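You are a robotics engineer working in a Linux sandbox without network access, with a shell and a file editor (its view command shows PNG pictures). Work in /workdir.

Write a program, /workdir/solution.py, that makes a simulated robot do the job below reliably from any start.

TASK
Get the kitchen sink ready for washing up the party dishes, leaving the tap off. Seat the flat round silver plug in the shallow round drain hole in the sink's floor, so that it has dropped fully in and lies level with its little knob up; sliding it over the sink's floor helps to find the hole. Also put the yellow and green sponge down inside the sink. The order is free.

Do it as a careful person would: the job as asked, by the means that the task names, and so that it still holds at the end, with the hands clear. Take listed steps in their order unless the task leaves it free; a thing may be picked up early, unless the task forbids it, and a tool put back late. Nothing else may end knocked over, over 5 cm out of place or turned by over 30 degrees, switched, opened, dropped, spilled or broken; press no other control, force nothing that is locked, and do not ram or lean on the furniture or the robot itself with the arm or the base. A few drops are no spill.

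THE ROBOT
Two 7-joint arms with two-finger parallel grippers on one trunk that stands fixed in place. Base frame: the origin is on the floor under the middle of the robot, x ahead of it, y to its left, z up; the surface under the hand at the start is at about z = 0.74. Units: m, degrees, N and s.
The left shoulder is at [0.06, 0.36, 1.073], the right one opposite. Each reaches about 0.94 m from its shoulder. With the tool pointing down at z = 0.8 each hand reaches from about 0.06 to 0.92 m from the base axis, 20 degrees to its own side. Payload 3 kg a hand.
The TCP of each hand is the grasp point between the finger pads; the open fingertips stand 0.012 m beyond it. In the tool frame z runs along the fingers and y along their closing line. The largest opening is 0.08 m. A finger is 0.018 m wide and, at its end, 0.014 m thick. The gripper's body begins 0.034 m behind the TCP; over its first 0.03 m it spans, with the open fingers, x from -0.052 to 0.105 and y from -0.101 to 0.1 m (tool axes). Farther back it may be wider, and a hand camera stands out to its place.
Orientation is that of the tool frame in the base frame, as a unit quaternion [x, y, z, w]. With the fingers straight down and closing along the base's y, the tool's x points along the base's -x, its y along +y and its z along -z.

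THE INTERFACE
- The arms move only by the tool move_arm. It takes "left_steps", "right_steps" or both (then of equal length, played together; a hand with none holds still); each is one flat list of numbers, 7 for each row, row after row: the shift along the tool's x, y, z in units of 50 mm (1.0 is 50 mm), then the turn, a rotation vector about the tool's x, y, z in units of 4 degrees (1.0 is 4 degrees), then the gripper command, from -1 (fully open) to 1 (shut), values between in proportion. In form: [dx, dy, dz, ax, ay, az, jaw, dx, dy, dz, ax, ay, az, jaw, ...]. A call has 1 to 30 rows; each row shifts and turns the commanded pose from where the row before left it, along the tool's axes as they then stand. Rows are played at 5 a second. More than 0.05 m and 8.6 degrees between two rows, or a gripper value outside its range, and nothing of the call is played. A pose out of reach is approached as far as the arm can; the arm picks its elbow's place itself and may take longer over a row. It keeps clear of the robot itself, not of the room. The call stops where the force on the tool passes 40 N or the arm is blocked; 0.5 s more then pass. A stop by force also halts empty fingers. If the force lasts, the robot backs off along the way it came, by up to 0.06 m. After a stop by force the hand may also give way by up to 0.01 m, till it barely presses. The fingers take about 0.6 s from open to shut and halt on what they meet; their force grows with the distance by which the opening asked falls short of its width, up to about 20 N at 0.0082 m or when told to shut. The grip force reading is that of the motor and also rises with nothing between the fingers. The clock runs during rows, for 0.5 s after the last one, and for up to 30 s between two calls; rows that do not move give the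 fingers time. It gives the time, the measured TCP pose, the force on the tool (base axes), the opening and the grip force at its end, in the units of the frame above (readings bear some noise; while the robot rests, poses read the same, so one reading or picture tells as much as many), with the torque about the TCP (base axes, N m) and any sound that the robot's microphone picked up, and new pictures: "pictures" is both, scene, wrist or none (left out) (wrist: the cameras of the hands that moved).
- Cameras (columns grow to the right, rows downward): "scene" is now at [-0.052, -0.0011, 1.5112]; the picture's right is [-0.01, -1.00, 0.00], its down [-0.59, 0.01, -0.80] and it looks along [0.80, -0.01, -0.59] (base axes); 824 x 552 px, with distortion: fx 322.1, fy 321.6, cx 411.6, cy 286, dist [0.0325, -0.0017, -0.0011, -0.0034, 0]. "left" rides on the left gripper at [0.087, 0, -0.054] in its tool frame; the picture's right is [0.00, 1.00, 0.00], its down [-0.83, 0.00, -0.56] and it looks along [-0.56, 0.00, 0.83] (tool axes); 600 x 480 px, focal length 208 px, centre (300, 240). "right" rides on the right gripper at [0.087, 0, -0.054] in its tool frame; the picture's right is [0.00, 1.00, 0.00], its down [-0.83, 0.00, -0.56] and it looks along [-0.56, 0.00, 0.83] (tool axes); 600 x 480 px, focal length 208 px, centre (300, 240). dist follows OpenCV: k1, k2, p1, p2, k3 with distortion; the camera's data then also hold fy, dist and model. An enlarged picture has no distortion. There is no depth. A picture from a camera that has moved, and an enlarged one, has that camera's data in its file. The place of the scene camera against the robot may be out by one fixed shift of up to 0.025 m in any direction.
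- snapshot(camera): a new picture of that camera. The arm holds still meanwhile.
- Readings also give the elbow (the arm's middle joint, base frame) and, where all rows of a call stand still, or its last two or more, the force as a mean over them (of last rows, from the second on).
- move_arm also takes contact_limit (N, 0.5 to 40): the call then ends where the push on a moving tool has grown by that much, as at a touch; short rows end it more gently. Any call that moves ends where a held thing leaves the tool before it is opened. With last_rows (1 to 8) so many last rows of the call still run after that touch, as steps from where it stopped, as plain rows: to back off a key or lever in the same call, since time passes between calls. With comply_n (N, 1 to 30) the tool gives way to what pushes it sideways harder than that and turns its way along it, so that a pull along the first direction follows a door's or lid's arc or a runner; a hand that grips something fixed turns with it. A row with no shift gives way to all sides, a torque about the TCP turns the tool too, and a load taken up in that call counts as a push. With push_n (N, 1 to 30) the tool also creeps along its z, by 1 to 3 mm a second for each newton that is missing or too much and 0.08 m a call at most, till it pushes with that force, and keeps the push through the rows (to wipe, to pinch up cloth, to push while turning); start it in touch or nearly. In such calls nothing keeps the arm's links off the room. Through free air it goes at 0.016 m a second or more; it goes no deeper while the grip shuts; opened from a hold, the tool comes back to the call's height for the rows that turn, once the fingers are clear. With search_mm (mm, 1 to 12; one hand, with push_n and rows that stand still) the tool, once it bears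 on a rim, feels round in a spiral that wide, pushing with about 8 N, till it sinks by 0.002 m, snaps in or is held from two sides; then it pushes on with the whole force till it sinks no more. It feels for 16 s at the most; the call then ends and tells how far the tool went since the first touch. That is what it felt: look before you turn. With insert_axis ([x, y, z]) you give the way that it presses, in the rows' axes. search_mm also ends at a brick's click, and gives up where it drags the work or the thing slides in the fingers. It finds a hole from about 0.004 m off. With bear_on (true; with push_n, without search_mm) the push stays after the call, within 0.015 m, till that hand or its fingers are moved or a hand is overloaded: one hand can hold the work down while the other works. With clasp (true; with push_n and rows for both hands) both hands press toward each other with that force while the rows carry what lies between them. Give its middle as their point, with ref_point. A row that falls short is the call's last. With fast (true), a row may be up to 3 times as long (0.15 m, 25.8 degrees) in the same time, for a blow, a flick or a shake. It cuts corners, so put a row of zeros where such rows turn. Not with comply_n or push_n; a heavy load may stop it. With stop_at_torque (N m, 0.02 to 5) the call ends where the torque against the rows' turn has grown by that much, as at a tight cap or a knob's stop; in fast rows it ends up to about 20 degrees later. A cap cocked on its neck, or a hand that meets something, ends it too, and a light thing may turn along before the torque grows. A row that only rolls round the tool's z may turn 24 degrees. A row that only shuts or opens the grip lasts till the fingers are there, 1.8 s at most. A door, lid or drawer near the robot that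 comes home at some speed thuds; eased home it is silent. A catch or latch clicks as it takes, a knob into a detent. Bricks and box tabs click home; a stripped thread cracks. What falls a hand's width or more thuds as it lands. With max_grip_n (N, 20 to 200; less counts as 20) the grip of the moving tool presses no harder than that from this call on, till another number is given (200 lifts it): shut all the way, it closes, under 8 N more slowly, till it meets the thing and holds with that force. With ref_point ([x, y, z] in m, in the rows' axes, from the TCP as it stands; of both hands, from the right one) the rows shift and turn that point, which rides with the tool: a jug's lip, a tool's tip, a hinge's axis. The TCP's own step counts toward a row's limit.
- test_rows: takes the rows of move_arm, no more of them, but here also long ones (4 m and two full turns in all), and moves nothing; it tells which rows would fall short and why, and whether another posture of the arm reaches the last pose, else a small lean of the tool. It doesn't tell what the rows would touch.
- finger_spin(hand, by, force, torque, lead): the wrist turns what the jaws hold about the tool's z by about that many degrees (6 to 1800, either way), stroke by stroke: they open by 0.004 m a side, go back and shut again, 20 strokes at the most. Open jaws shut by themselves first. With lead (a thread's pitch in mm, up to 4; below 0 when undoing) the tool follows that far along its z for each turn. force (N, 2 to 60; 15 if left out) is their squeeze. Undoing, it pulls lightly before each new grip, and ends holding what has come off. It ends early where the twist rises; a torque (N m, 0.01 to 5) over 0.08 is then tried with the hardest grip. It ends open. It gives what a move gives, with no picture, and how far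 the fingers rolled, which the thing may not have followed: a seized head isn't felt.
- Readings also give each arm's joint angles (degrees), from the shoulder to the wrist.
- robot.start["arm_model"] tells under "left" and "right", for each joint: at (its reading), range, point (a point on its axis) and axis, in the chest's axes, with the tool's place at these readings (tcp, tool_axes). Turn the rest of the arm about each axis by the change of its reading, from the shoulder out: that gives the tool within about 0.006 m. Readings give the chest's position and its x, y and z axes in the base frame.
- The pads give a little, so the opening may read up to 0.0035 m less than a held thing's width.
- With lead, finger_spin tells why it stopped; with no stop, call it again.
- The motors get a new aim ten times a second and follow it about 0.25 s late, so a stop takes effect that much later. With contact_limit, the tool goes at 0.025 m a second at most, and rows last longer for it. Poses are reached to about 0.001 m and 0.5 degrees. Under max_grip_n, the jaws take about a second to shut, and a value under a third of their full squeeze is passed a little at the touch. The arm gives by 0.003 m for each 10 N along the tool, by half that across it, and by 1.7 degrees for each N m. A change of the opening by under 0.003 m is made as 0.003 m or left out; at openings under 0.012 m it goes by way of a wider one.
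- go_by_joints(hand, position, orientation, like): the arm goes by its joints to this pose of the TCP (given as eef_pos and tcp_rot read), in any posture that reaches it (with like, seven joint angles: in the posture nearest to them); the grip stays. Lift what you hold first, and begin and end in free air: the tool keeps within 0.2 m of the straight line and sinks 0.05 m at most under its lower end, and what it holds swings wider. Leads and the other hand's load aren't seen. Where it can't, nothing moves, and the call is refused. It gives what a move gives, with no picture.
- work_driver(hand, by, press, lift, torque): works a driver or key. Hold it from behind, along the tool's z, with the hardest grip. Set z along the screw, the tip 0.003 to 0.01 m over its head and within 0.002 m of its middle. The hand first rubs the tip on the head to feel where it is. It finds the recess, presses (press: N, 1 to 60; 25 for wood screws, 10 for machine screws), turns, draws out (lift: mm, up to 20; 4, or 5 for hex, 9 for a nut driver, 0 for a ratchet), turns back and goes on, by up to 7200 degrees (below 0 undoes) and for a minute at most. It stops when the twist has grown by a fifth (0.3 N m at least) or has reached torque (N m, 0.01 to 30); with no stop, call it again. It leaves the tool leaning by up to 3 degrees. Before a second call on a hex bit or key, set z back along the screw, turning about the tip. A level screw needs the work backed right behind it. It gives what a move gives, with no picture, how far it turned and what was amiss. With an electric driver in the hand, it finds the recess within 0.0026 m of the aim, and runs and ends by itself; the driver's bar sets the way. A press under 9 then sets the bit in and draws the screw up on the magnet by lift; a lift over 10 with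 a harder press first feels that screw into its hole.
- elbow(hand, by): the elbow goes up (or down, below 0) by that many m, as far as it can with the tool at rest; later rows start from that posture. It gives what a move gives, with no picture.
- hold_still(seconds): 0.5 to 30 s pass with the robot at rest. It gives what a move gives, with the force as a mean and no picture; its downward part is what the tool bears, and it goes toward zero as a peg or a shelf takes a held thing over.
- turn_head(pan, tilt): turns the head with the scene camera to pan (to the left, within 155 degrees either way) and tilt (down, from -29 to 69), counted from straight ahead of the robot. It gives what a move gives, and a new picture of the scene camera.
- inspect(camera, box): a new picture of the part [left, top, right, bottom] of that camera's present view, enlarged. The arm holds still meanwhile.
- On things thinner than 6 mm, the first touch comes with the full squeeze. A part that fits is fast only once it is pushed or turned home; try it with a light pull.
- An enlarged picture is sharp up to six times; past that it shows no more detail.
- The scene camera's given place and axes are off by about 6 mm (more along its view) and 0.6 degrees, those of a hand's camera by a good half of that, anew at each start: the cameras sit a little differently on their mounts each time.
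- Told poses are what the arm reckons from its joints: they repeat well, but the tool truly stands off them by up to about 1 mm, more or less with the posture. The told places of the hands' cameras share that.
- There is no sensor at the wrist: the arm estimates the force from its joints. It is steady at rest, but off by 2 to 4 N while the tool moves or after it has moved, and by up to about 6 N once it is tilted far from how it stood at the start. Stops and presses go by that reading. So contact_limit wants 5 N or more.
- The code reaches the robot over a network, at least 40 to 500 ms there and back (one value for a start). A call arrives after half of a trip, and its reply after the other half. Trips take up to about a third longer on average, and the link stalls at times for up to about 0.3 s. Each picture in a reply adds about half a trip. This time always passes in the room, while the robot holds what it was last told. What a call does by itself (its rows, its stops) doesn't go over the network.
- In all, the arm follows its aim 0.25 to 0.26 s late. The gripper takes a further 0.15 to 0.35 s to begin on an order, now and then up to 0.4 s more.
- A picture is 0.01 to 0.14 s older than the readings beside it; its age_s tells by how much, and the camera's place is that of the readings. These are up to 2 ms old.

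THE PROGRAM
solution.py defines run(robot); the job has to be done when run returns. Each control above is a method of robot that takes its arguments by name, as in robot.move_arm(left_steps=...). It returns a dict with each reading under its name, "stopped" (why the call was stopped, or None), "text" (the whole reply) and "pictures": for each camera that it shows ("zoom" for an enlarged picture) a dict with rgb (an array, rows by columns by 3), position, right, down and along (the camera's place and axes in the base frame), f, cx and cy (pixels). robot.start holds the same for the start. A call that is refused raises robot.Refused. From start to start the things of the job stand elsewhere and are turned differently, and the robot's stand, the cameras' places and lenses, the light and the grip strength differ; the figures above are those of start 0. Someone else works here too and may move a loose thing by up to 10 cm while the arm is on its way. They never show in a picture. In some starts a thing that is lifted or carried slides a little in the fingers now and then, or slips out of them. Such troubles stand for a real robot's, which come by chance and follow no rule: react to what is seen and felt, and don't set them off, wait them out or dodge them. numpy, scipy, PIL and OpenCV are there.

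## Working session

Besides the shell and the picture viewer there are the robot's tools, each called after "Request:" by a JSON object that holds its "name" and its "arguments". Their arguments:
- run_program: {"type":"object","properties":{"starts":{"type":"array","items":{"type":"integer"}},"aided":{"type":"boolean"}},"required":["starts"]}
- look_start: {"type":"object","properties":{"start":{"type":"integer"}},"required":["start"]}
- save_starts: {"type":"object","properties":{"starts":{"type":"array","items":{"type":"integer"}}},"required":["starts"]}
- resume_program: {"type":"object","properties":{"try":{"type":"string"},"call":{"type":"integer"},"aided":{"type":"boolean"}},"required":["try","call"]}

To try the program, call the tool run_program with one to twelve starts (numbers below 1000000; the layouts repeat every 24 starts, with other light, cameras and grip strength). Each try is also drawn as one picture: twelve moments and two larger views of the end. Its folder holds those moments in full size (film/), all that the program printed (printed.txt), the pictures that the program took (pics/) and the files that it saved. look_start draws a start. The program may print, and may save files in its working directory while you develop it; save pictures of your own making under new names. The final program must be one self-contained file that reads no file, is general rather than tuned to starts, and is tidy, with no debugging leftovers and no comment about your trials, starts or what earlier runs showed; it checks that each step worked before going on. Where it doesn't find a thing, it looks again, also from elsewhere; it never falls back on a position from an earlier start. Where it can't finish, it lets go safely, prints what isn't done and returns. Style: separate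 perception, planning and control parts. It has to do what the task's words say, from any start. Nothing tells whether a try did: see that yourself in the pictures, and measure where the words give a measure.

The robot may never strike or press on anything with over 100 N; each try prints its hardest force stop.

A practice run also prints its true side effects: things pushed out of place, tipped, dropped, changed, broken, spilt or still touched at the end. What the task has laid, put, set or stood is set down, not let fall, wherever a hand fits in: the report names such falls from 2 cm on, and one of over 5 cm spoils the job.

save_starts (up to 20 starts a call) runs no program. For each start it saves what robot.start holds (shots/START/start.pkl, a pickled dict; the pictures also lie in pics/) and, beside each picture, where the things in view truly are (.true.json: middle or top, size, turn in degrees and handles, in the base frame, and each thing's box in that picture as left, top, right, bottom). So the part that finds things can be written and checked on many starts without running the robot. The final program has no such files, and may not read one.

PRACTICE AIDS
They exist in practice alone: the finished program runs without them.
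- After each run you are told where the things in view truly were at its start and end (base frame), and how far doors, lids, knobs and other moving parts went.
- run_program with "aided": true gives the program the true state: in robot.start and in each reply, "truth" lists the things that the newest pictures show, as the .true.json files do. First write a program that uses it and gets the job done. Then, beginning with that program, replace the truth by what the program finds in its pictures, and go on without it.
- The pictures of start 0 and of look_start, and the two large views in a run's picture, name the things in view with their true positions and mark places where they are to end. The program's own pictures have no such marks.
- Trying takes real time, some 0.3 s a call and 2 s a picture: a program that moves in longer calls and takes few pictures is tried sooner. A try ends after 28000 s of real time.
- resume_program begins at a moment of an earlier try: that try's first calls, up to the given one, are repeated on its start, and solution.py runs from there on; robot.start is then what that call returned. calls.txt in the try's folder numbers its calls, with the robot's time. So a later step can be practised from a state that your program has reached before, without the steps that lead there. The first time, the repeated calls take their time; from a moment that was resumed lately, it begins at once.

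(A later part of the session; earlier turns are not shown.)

View /workdir/runs/035_start502/film.png

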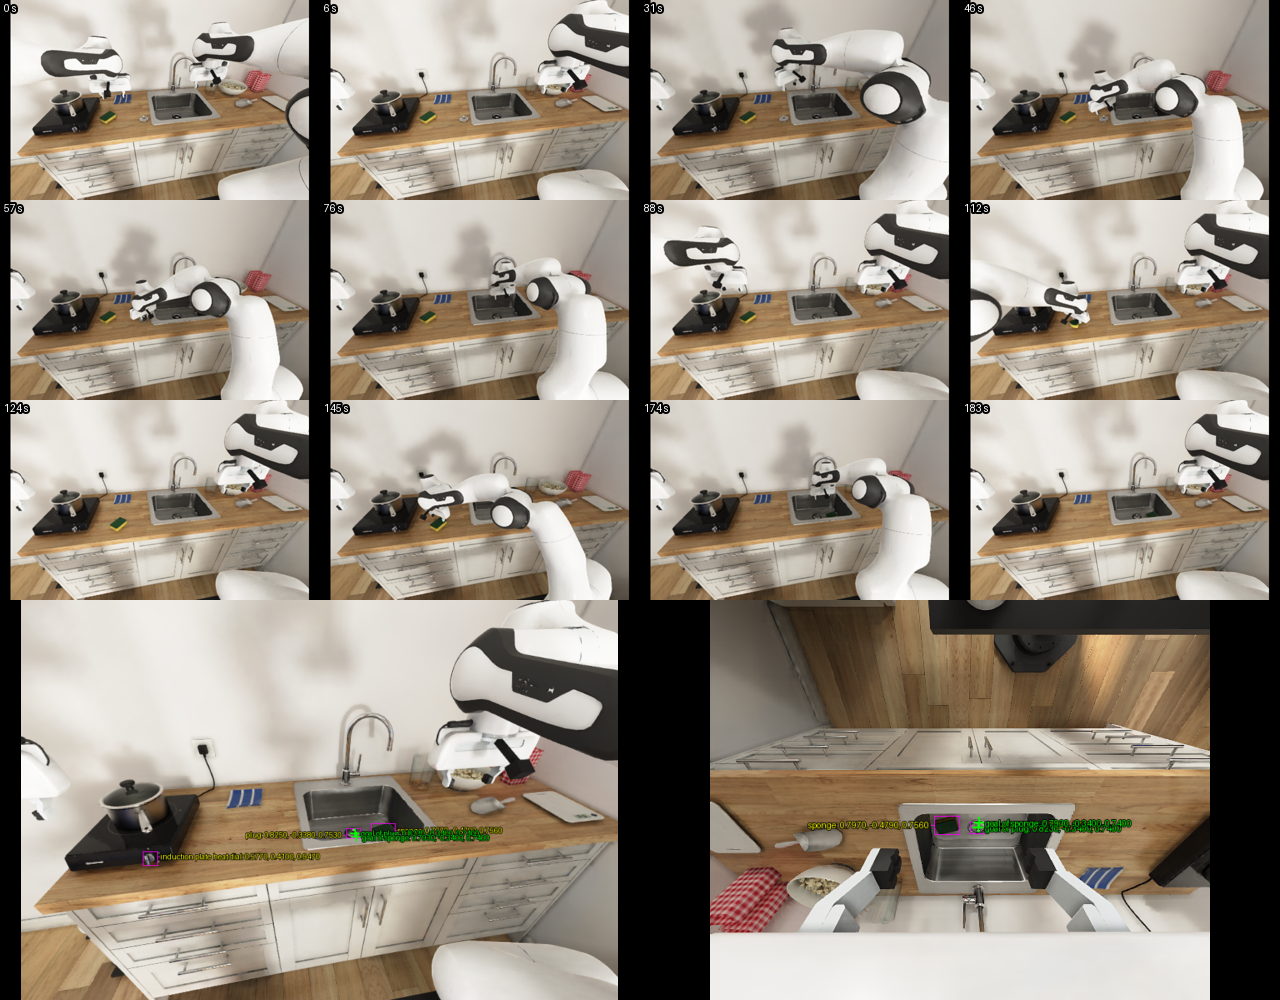

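Request:
{"name": "run_program", "arguments": {"starts": [512,513,514,515,516,517,518,519,520,521,522,523]}}

```text
start 512: the program ran to its end; ended at 226 s after 117 calls; force stops 0; side effects: none; picture: runs/036_start512/film.png
truly, at the start (base frame, m): plug middle [0.784, 0.097, 0.923], turned -108.0 degrees; kitchen sink plug hole top [0.823, -0.39, 0.74], turned -90.0 degrees; sponge middle [0.614, 0.119, 0.926]; sink bowl inside top [0.793, -0.39, 0.74], turned -90.0 degrees; induction plate heat dial middle [0.577, 0.36, 0.947], turned to 210.0 degrees (shut 210.0, open 0.0); saucepan lid middle [0.773, 0.44, 1.09], turned -150.0 degrees; saucepan middle [0.701, 0.398, 1.024], turned -150.0 degrees
truly, at the end (base frame, m): plug middle [0.824, -0.39, 0.753], turned -116.0 degrees; kitchen sink plug hole top [0.823, -0.39, 0.74], turned -90.0 degrees; sponge middle [0.764, -0.501, 0.756]; sink bowl inside top [0.793, -0.39, 0.74], turned -90.0 degrees; induction plate heat dial middle [0.577, 0.36, 0.947], turned to 210.0 degrees (shut 210.0, open 0.0)
truly, parts that move: induction plate heat dial turns from 210 (shut) to 0 (open) degrees: 210 at the start, 210 to 210 on the way, 210 at the end; tap lever turns from 0 (shut) to 40 (open) degrees: 0 at the start, 0 to 0 on the way, 0 at the end; tap spout turns from 0 (shut) to 60 (open) degrees: 60 at the start, 60 to 60 on the way, 60 at the end; top left drawer slides from 0 (shut) to 475 (open) mm: 0 at the start, 0 to 0 on the way, 0 at the end; second left drawer slides from 0 (shut) to 475 (open) mm: 0 at the start, 0 to 0 on the way, 0 at the end; right sink cupboard door turns from 0 (shut) to 94 (open) degrees: 0 at the start, 0 to 0 on the way, 0 at the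 end
Trying the plug again: it is no longer where it was seen.
Trying the plug again: it slipped out of the fingers.
The plug is seated in the drain and the sponge lies in the sink.

start 513: the program ran to its end; ended at 370 s after 175 calls; force stops 0; side effects: none; picture: runs/036_start513/film.png
truly, at the start (base frame, m): plug middle [0.835, 0.157, 0.923], turned -105.0 degrees; kitchen sink plug hole top [0.823, -0.29, 0.74], turned -90.0 degrees; sponge middle [0.551, 0.288, 0.926]; sink bowl inside top [0.793, -0.29, 0.74], turned -90.0 degrees; induction plate heat dial middle [0.577, 0.46, 0.947], turned to 210.0 degrees (shut 210.0, open 0.0); saucepan lid middle [0.773, 0.54, 1.09], turned -150.0 degrees; saucepan middle [0.701, 0.498, 1.024], turned -150.0 degrees; tap spout middle [0.989, -0.357, 1.182], turned to 60.0 degrees (shut 0.0, open 60.0); induction plate middle [0.753, 0.54, 0.942], turned -90.0 degrees; dish cloth middle [0.958, 0.21, 0.913], its own corners [[0.882, 0.287, 0.911], [0.881, 0.28, 0.913], [0.885, 0.281, 0.914], [0.889, 0.284, 0.916]], 27% lying open
truly, at the end (base frame, m): plug middle [0.823, -0.29, 0.753], turned -109.0 degrees; kitchen sink plug hole top [0.823, -0.29, 0.74], turned -90.0 degrees; sponge middle [0.795, -0.423, 0.756]; sink bowl inside top [0.793, -0.29, 0.74], turned -90.0 degrees; induction plate heat dial middle [0.577, 0.46, 0.947], turned to 210.0 degrees (shut 210.0, open 0.0)
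truly, parts that move: induction plate heat dial turns from 210 (shut) to 0 (open) degrees: 210 at the start, 210 to 210 on the way, 210 at the end; tap spout turns from 0 (shut) to 60 (open) degrees: 60 at the start, 60 to 60 on the way, 60 at the end; tap lever turns from 0 (shut) to 40 (open) degrees: 0 at the start, 0 to 0 on the way, 0 at the end; top left drawer slides from 0 (shut) to 475 (open) mm: 0 at the start, 0 to 0 on the way, 0 at the end; second left drawer slides from 0 (shut) to 475 (open) mm: 0 at the start, 0 to 0 on the way, 0 at the end; left sink cupboard door turns from 0 (shut) to 94 (open) degrees: 0 at the start, 0 to 0 on the way, 0 at the end; right sink cupboard door turns from 0 (shut) to 94 (open) degrees: 0 at the start, 0 to 0 on the way, 0 at the end
Trying the plug again: it slipped out of the fingers.
Trying the plug again: it slipped out of the fingers.
Trying the plug again: it slipped out of the fingers.
The plug is seated in the drain and the sponge lies in the sink.

start 514: the program ran to its end; ended at 252 s after 126 calls; force stops 0; side effects: none; picture: runs/036_start514/film.png
truly, at the start (base frame, m): plug middle [0.677, 0.239, 0.923], turned 13.0 degrees; kitchen sink plug hole top [0.823, -0.34, 0.74], turned -90.0 degrees; sponge middle [0.566, 0.185, 0.926]; sink bowl inside top [0.793, -0.34, 0.74], turned -90.0 degrees; induction plate heat dial middle [0.577, 0.41, 0.947], turned to 210.0 degrees (shut 210.0, open 0.0); saucepan lid middle [0.773, 0.49, 1.09], turned -150.0 degrees; saucepan middle [0.701, 0.448, 1.024], turned -150.0 degrees; induction plate middle [0.753, 0.49, 0.942], turned -90.0 degrees; top left drawer middle [0.725, 0.353, 0.778], slid to 0.0 (shut 0.0, open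 0.475); tap spout middle [0.989, -0.407, 1.182], turned to 60.0 degrees (shut 0.0, open 60.0); dish cloth middle [0.958, 0.16, 0.913], its own corners [[0.882, 0.237, 0.911], [0.881, 0.23, 0.913], [0.885, 0.231, 0.914], [0.889, 0.234, 0.916]], 27% lying open
truly, at the end (base frame, m): plug middle [0.823, -0.341, 0.753], turned 13.0 degrees; kitchen sink plug hole top [0.823, -0.34, 0.74], turned -90.0 degrees; sponge middle [0.798, -0.471, 0.756]; sink bowl inside top [0.793, -0.34, 0.74], turned -90.0 degrees; induction plate heat dial middle [0.577, 0.41, 0.947], turned to 210.0 degrees (shut 210.0, open 0.0)
truly, parts that move: induction plate heat dial turns from 210 (shut) to 0 (open) degrees: 210 at the start, 210 to 210 on the way, 210 at the end; top left drawer slides from 0 (shut) to 475 (open) mm: 0 at the start, 0 to 0 on the way, 0 at the end; tap spout turns from 0 (shut) to 60 (open) degrees: 60 at the start, 60 to 60 on the way, 60 at the end; tap lever turns from 0 (shut) to 40 (open) degrees: 0 at the start, 0 to 0 on the way, 0 at the end; second left drawer slides from 0 (shut) to 475 (open) mm: 0 at the start, 0 to 0 on the way, 0 at the end; right sink cupboard door turns from 0 (shut) to 94 (open) degrees: 0 at the start, 0 to 0 on the way, 0 at the end
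Trying the plug again: it is no longer where it was seen.
Trying the plug again: it slipped out of the fingers.
The plug is seated in the drain and the sponge lies in the sink.

start 515: the program ran to its end; ended at 138 s after 67 calls; force stops 0; side effects: none; picture: runs/036_start515/film.png
truly, at the start (base frame, m): plug middle [0.729, 0.037, 0.923], turned 145.0 degrees; kitchen sink plug hole top [0.823, -0.29, 0.74], turned -90.0 degrees; sponge middle [0.553, 0.229, 0.926]; sink bowl inside top [0.793, -0.29, 0.74], turned -90.0 degrees; induction plate heat dial middle [0.577, 0.46, 0.947], turned to 210.0 degrees (shut 210.0, open 0.0); saucepan lid middle [0.773, 0.54, 1.09], turned -150.0 degrees; saucepan middle [0.701, 0.498, 1.024], turned -150.0 degrees; dish cloth middle [0.958, 0.21, 0.913], its own corners [[0.882, 0.287, 0.911], [0.881, 0.28, 0.913], [0.885, 0.281, 0.914], [0.889, 0.284, 0.916]], 27% lying open
truly, at the end (base frame, m): plug middle [0.823, -0.29, 0.753], turned 144.0 degrees; kitchen sink plug hole top [0.823, -0.29, 0.74], turned -90.0 degrees; sponge middle [0.795, -0.423, 0.756]; sink bowl inside top [0.793, -0.29, 0.74], turned -90.0 degrees; induction plate heat dial middle [0.577, 0.46, 0.947], turned to 210.0 degrees (shut 210.0, open 0.0)
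truly, parts that move: induction plate heat dial turns from 210 (shut) to 0 (open) degrees: 210 at the start, 210 to 210 on the way, 210 at the end; tap lever turns from 0 (shut) to 40 (open) degrees: 0 at the start, 0 to 0 on the way, 0 at the end; tap spout turns from 0 (shut) to 60 (open) degrees: 60 at the start, 60 to 60 on the way, 60 at the end; top left drawer slides from 0 (shut) to 475 (open) mm: 0 at the start, 0 to 0 on the way, 0 at the end; second left drawer slides from 0 (shut) to 475 (open) mm: 0 at the start, 0 to 0 on the way, 0 at the end; right sink cupboard door turns from 0 (shut) to 94 (open) degrees: 0 at the start, 0 to 0 on the way, 0 at the end
The plug is seated in the drain and the sponge lies in the sink.

start 516: the program ran to its end; ended at 182 s after 87 calls; force stops 0; side effects: none; picture: runs/036_start516/film.png
truly, at the start (base frame, m): plug middle [0.566, 0.134, 0.923], turned -14.0 degrees; kitchen sink plug hole top [0.823, -0.34, 0.74], turned -90.0 degrees; sponge middle [0.751, 0.128, 0.926]; sink bowl inside top [0.793, -0.34, 0.74], turned -90.0 degrees; induction plate heat dial middle [0.577, 0.41, 0.947], turned to 210.0 degrees (shut 210.0, open 0.0); saucepan lid middle [0.773, 0.49, 1.09], turned -150.0 degrees; saucepan middle [0.701, 0.448, 1.024], turned -150.0 degrees
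truly, at the end (base frame, m): plug middle [0.822, -0.341, 0.753], turned -12.0 degrees; kitchen sink plug hole top [0.823, -0.34, 0.74], turned -90.0 degrees; sponge middle [0.797, -0.471, 0.756]; sink bowl inside top [0.793, -0.34, 0.74], turned -90.0 degrees; induction plate heat dial middle [0.577, 0.41, 0.947], turned to 210.0 degrees (shut 210.0, open 0.0)
truly, parts that move: induction plate heat dial turns from 210 (shut) to 0 (open) degrees: 210 at the start, 210 to 210 on the way, 210 at the end; tap lever turns from 0 (shut) to 40 (open) degrees: 0 at the start, 0 to 0 on the way, 0 at the end; tap spout turns from 0 (shut) to 60 (open) degrees: 60 at the start, 60 to 60 on the way, 60 at the end; top left drawer slides from 0 (shut) to 475 (open) mm: 0 at the start, 0 to 0 on the way, 0 at the end; second left drawer slides from 0 (shut) to 475 (open) mm: 0 at the start, 0 to 0 on the way, 0 at the end; right sink cupboard door turns from 0 (shut) to 94 (open) degrees: 0 at the start, 0 to 0 on the way, 0 at the end
The plug is seated in the drain and the sponge lies in the sink.

start 517: the program ran to its end; ended at 228 s after 99 calls; force stops 0; side effects: none; picture: runs/036_start517/film.png
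truly, at the start (base frame, m): plug middle [0.695, 0.055, 0.923], turned -118.0 degrees; kitchen sink plug hole top [0.823, -0.34, 0.74], turned -90.0 degrees; sponge middle [0.54, 0.155, 0.926]; sink bowl inside top [0.793, -0.34, 0.74], turned -90.0 degrees; induction plate heat dial middle [0.577, 0.41, 0.947], turned to 210.0 degrees (shut 210.0, open 0.0)
truly, at the end (base frame, m): plug middle [0.822, -0.34, 0.753], turned -130.0 degrees; kitchen sink plug hole top [0.823, -0.34, 0.74], turned -90.0 degrees; sponge middle [0.763, -0.224, 0.756]; sink bowl inside top [0.793, -0.34, 0.74], turned -90.0 degrees; induction plate heat dial middle [0.577, 0.41, 0.947], turned to 210.0 degrees (shut 210.0, open 0.0)
truly, parts that move: induction plate heat dial turns from 210 (shut) to 0 (open) degrees: 210 at the start, 210 to 210 on the way, 210 at the end; tap lever turns from 0 (shut) to 40 (open) degrees: 0 at the start, 0 to 0 on the way, 0 at the end; tap spout turns from 0 (shut) to 60 (open) degrees: 60 at the start, 60 to 60 on the way, 60 at the end; top left drawer slides from 0 (shut) to 475 (open) mm: 0 at the start, 0 to 0 on the way, 0 at the end; second left drawer slides from 0 (shut) to 475 (open) mm: 0 at the start, 0 to 0 on the way, 0 at the end; left sink cupboard door turns from 0 (shut) to 94 (open) degrees: 0 at the start, 0 to 0 on the way, 0 at the end
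Trying the plug again: it is no longer where it was seen.
The plug is seated in the drain and the sponge lies in the sink.

start 518: the program ran to its end; ended at 202 s after 98 calls; force stops 0; side effects: none; picture: runs/036_start518/film.png
truly, at the start (base frame, m): plug middle [0.656, 0.048, 0.923], turned -115.0 degrees; kitchen sink plug hole top [0.823, -0.29, 0.74], turned -90.0 degrees; sponge middle [0.763, 0.124, 0.926]; sink bowl inside top [0.793, -0.29, 0.74], turned -90.0 degrees; induction plate heat dial middle [0.577, 0.46, 0.947], turned to 210.0 degrees (shut 210.0, open 0.0)
truly, at the end (base frame, m): plug middle [0.823, -0.29, 0.753], turned -111.0 degrees; kitchen sink plug hole top [0.823, -0.29, 0.74], turned -90.0 degrees; sponge middle [0.793, -0.423, 0.756]; sink bowl inside top [0.793, -0.29, 0.74], turned -90.0 degrees; induction plate heat dial middle [0.577, 0.46, 0.947], turned to 210.0 degrees (shut 210.0, open 0.0)
truly, parts that move: induction plate heat dial turns from 210 (shut) to 0 (open) degrees: 210 at the start, 210 to 210 on the way, 210 at the end; tap lever turns from 0 (shut) to 40 (open) degrees: 0 at the start, 0 to 0 on the way, 0 at the end; tap spout turns from 0 (shut) to 60 (open) degrees: 60 at the start, 60 to 60 on the way, 60 at the end; top left drawer slides from 0 (shut) to 475 (open) mm: 0 at the start, 0 to 0 on the way, 0 at the end; second left drawer slides from 0 (shut) to 475 (open) mm: 0 at the start, 0 to 0 on the way, 0 at the end; right sink cupboard door turns from 0 (shut) to 94 (open) degrees: 0 at the start, 0 to 0 on the way, 0 at the end
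Trying the plug again: it is no longer where it was seen.
The plug is seated in the drain and the sponge lies in the sink.

start 519: the program ran to its end; ended at 201 s after 90 calls; force stops 0; side effects: none; picture: runs/036_start519/film.png
truly, at the start (base frame, m): plug middle [0.588, 0.079, 0.923], turned 6.0 degrees; kitchen sink plug hole top [0.823, -0.34, 0.74], turned -90.0 degrees; sponge middle [0.638, 0.222, 0.926]; sink bowl inside top [0.793, -0.34, 0.74], turned -90.0 degrees; induction plate heat dial middle [0.577, 0.41, 0.947], turned to 210.0 degrees (shut 210.0, open 0.0); saucepan lid middle [0.773, 0.49, 1.09], turned -150.0 degrees; saucepan middle [0.701, 0.448, 1.024], turned -150.0 degrees; induction plate middle [0.753, 0.49, 0.942], turned -90.0 degrees
truly, at the end (base frame, m): plug middle [0.822, -0.339, 0.753], turned 9.0 degrees; kitchen sink plug hole top [0.823, -0.34, 0.74], turned -90.0 degrees; sponge middle [0.792, -0.479, 0.756]; sink bowl inside top [0.793, -0.34, 0.74], turned -90.0 degrees; induction plate heat dial middle [0.577, 0.41, 0.947], turned to 210.0 degrees (shut 210.0, open 0.0)
truly, parts that move: induction plate heat dial turns from 210 (shut) to 0 (open) degrees: 210 at the start, 210 to 210 on the way, 210 at the end; tap lever turns from 0 (shut) to 40 (open) degrees: 0 at the start, 0 to 0 on the way, 0 at the end; tap spout turns from 0 (shut) to 60 (open) degrees: 60 at the start, 60 to 60 on the way, 60 at the end; top left drawer slides from 0 (shut) to 475 (open) mm: 0 at the start, 0 to 0 on the way, 0 at the end; second left drawer slides from 0 (shut) to 475 (open) mm: 0 at the start, 0 to 0 on the way, 0 at the end; right sink cupboard door turns from 0 (shut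) to 94 (open) degrees: 0 at the start, 0 to 0 on the way, 0 at the end
The plug is seated in the drain and the sponge lies in the sink.

start 520: the program ran to its end; ended at 162 s after 82 calls; force stops 0; side effects: none; picture: runs/036_start520/film.png
truly, at the start (base frame, m): plug middle [0.762, -0.011, 0.923], turned -14.0 degrees; kitchen sink plug hole top [0.823, -0.39, 0.74], turned -90.0 degrees; sponge middle [0.558, -0.04, 0.926]; sink bowl inside top [0.793, -0.39, 0.74], turned -90.0 degrees; induction plate heat dial middle [0.577, 0.36, 0.947], turned to 210.0 degrees (shut 210.0, open 0.0); saucepan lid middle [0.773, 0.44, 1.09], turned -150.0 degrees; saucepan middle [0.701, 0.398, 1.024], turned -150.0 degrees
truly, at the end (base frame, m): plug middle [0.826, -0.389, 0.753], turned -23.0 degrees; kitchen sink plug hole top [0.823, -0.39, 0.74], turned -90.0 degrees; sponge middle [0.797, -0.53, 0.756]; sink bowl inside top [0.793, -0.39, 0.74], turned -90.0 degrees; induction plate heat dial middle [0.577, 0.36, 0.947], turned to 210.0 degrees (shut 210.0, open 0.0)
truly, parts that move: induction plate heat dial turns from 210 (shut) to 0 (open) degrees: 210 at the start, 210 to 210 on the way, 210 at the end; tap lever turns from 0 (shut) to 40 (open) degrees: 0 at the start, 0 to 0 on the way, 0 at the end; tap spout turns from 0 (shut) to 60 (open) degrees: 60 at the start, 60 to 60 on the way, 60 at the end; top left drawer slides from 0 (shut) to 475 (open) mm: 0 at the start, 0 to 0 on the way, 0 at the end; right sink cupboard door turns from 0 (shut) to 94 (open) degrees: 0 at the start, 0 to 0 on the way, 0 at the end
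Trying the plug again: it is no longer where it was seen.
The plug is seated in the drain and the sponge lies in the sink.

start 521: the program ran to its end; ended at 191 s after 102 calls; force stops 0; side effects: none; picture: runs/036_start521/film.png
truly, at the start (base frame, m): plug middle [0.758, 0.111, 0.923], turned 57.0 degrees; kitchen sink plug hole top [0.823, -0.34, 0.74], turned -90.0 degrees; sponge middle [0.61, 0.13, 0.926]; sink bowl inside top [0.793, -0.34, 0.74], turned -90.0 degrees; induction plate heat dial middle [0.577, 0.41, 0.947], turned to 210.0 degrees (shut 210.0, open 0.0); saucepan middle [0.701, 0.448, 1.024], turned -150.0 degrees; saucepan lid middle [0.773, 0.49, 1.09], turned -150.0 degrees; dish cloth middle [0.958, 0.16, 0.913], its own corners [[0.882, 0.237, 0.911], [0.881, 0.23, 0.913], [0.885, 0.231, 0.914], [0.889, 0.234, 0.916]], 27% lying open; induction plate middle [0.753, 0.49, 0.942], turned -90.0 degrees; top left drawer middle [0.725, 0.353, 0.778], slid to 0.0 (shut 0.0, open 0.475)
truly, at the end (base frame, m): plug middle [0.824, -0.339, 0.753], turned 57.0 degrees; kitchen sink plug hole top [0.823, -0.34, 0.74], turned -90.0 degrees; sponge middle [0.792, -0.473, 0.756]; sink bowl inside top [0.793, -0.34, 0.74], turned -90.0 degrees; induction plate heat dial middle [0.577, 0.41, 0.947], turned to 210.0 degrees (shut 210.0, open 0.0)
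truly, parts that move: induction plate heat dial turns from 210 (shut) to 0 (open) degrees: 210 at the start, 210 to 210 on the way, 210 at the end; top left drawer slides from 0 (shut) to 475 (open) mm: 0 at the start, 0 to 0 on the way, 0 at the end; tap lever turns from 0 (shut) to 40 (open) degrees: 0 at the start, 0 to 0 on the way, 0 at the end; tap spout turns from 0 (shut) to 60 (open) degrees: 60 at the start, 60 to 60 on the way, 60 at the end; second left drawer slides from 0 (shut) to 475 (open) mm: 0 at the start, 0 to 0 on the way, 0 at the end; right sink cupboard door turns from 0 (shut) to 94 (open) degrees: 0 at the start, 0 to 0 on the way, 0 at the end
Trying the plug again: it is no longer where it was seen.
The plug is seated in the drain and the sponge lies in the sink.

start 522: the program ran to its end; ended at 259 s after 124 calls; force stops 0; side effects: none; picture: runs/036_start522/film.png
truly, at the start (base frame, m): plug middle [0.931, -0.047, 0.923], turned 98.0 degrees; kitchen sink plug hole top [0.823, -0.39, 0.74], turned -90.0 degrees; sponge middle [0.778, 0.208, 0.926]; sink bowl inside top [0.793, -0.39, 0.74], turned -90.0 degrees; induction plate heat dial middle [0.577, 0.36, 0.947], turned to 210.0 degrees (shut 210.0, open 0.0); saucepan lid middle [0.773, 0.44, 1.09], turned -150.0 degrees; saucepan middle [0.701, 0.398, 1.024], turned -150.0 degrees
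truly, at the end (base frame, m): plug middle [0.823, -0.39, 0.753], turned 103.0 degrees; kitchen sink plug hole top [0.823, -0.39, 0.74], turned -90.0 degrees; sponge middle [0.792, -0.521, 0.756]; sink bowl inside top [0.793, -0.39, 0.74], turned -90.0 degrees; induction plate heat dial middle [0.577, 0.36, 0.947], turned to 210.0 degrees (shut 210.0, open 0.0)
truly, parts that move: induction plate heat dial turns from 210 (shut) to 0 (open) degrees: 210 at the start, 210 to 210 on the way, 210 at the end; tap lever turns from 0 (shut) to 40 (open) degrees: 0 at the start, 0 to 0 on the way, 0 at the end; tap spout turns from 0 (shut) to 60 (open) degrees: 60 at the start, 60 to 60 on the way, 60 at the end; top left drawer slides from 0 (shut) to 475 (open) mm: 0 at the start, 0 to 0 on the way, 0 at the end; second left drawer slides from 0 (shut) to 475 (open) mm: 0 at the start, 0 to 0 on the way, 0 at the end; right sink cupboard door turns from 0 (shut) to 94 (open) degrees: 0 at the start, 0 to 0 on the way, 0 at the end
Trying the plug again: it is no longer where it was seen.
The plug is seated in the drain and the sponge lies in the sink.

start 523: the program ran to its end; ended at 216 s after 105 calls; force stops 0; side effects: none; picture: runs/036_start523/film.png
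truly, at the start (base frame, m): plug middle [0.657, 0.135, 0.923], turned -141.0 degrees; kitchen sink plug hole top [0.823, -0.39, 0.74], turned -90.0 degrees; sponge middle [0.681, -0.059, 0.926]; sink bowl inside top [0.793, -0.39, 0.74], turned -90.0 degrees; induction plate heat dial middle [0.577, 0.36, 0.947], turned to 210.0 degrees (shut 210.0, open 0.0); saucepan lid middle [0.773, 0.44, 1.09], turned -150.0 degrees; saucepan middle [0.701, 0.398, 1.024], turned -150.0 degrees; dish cloth middle [0.958, 0.11, 0.913], its own corners [[0.882, 0.187, 0.911], [0.881, 0.18, 0.913], [0.885, 0.181, 0.914], [0.889, 0.184, 0.916]], 27% lying open
truly, at the end (base frame, m): plug middle [0.823, -0.39, 0.753], turned -151.0 degrees; kitchen sink plug hole top [0.823, -0.39, 0.74], turned -90.0 degrees; sponge middle [0.795, -0.521, 0.756]; sink bowl inside top [0.793, -0.39, 0.74], turned -90.0 degrees; induction plate heat dial middle [0.577, 0.36, 0.947], turned to 210.0 degrees (shut 210.0, open 0.0)
truly, parts that move: induction plate heat dial turns from 210 (shut) to 0 (open) degrees: 210 at the start, 210 to 210 on the way, 210 at the end; tap lever turns from 0 (shut) to 40 (open) degrees: 0 at the start, 0 to 0 on the way, 0 at the end; tap spout turns from 0 (shut) to 60 (open) degrees: 60 at the start, 60 to 60 on the way, 60 at the end; top left drawer slides from 0 (shut) to 475 (open) mm: 0 at the start, 0 to 0 on the way, 0 at the end; second left drawer slides from 0 (shut) to 475 (open) mm: 0 at the start, 0 to 0 on the way, 0 at the end; right sink cupboard door turns from 0 (shut) to 94 (open) degrees: 0 at the start, 0 to 0 on the way, 0 at the end
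Trying the plug again: it is no longer between the fingers.
The plug is seated in the drain and the sponge lies in the sink.
```

```bash
cd /workdir && ls runs/036_start513/pics | tail -8 && python - <<'E'
import glob,os
from PIL import Image, ImageDraw
runs=sorted(glob.glob('runs/035_start*')+glob.glob('runs/036_start*'))
W=230
sheet=Image.new('RGB',(6*W,4*W))
import json, numpy as np
for i,r in enumerate(runs):
    zs=sorted(glob.glob(r+'/pics/*zoom*.png'))
    im=Image.open(zs[-1]).convert('RGB').resize((W,W))
    ImageDraw.Draw(im).text((4,4),r[-3:],fill=(255,255,0))
    sheet.paste(im,((i%6)*W,(i//6)*W))
sheet.save('pics/final_plugs.png')
E
grep -c "slipped" runs/035_start*/printed.txt runs/036_start*/printed.txt | grep -v ":0"; grep -l "no longer" runs/035_start*/printed.txt runs/036_start*/printed.txt | wc -l
```

```text
193_right.json
193_right.png
204_right.json
204_right.png
205_zoom.json
205_zoom.png
206_zoom.json
206_zoom.png
runs/035_start501/printed.txt:1
runs/035_start508/printed.txt:1
runs/036_start512/printed.txt:1
runs/036_start513/printed.txt:3
runs/036_start514/printed.txt:1
12
```

View /workdir/pics/final_plugs.png

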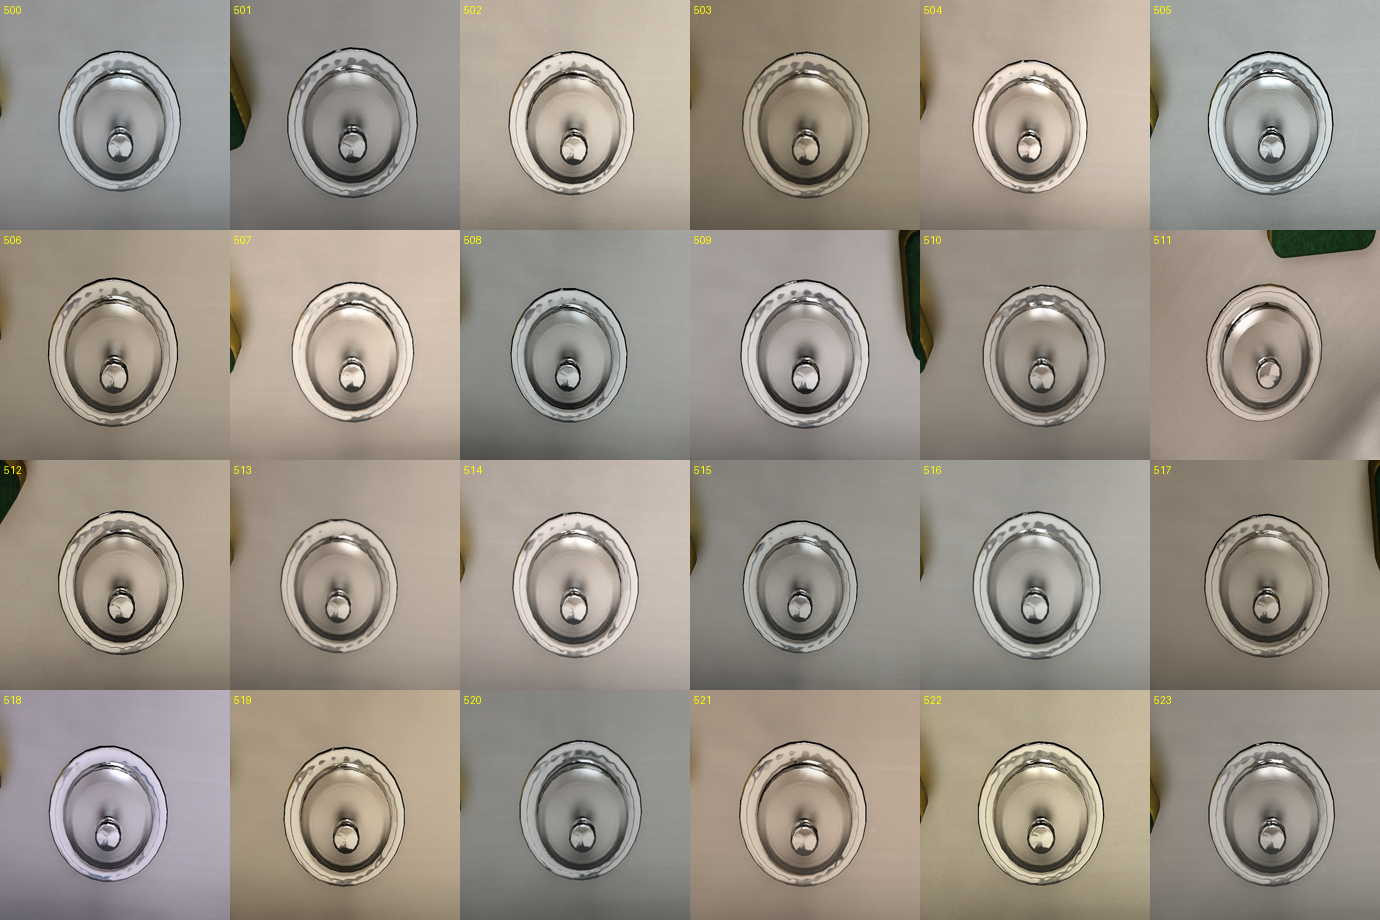

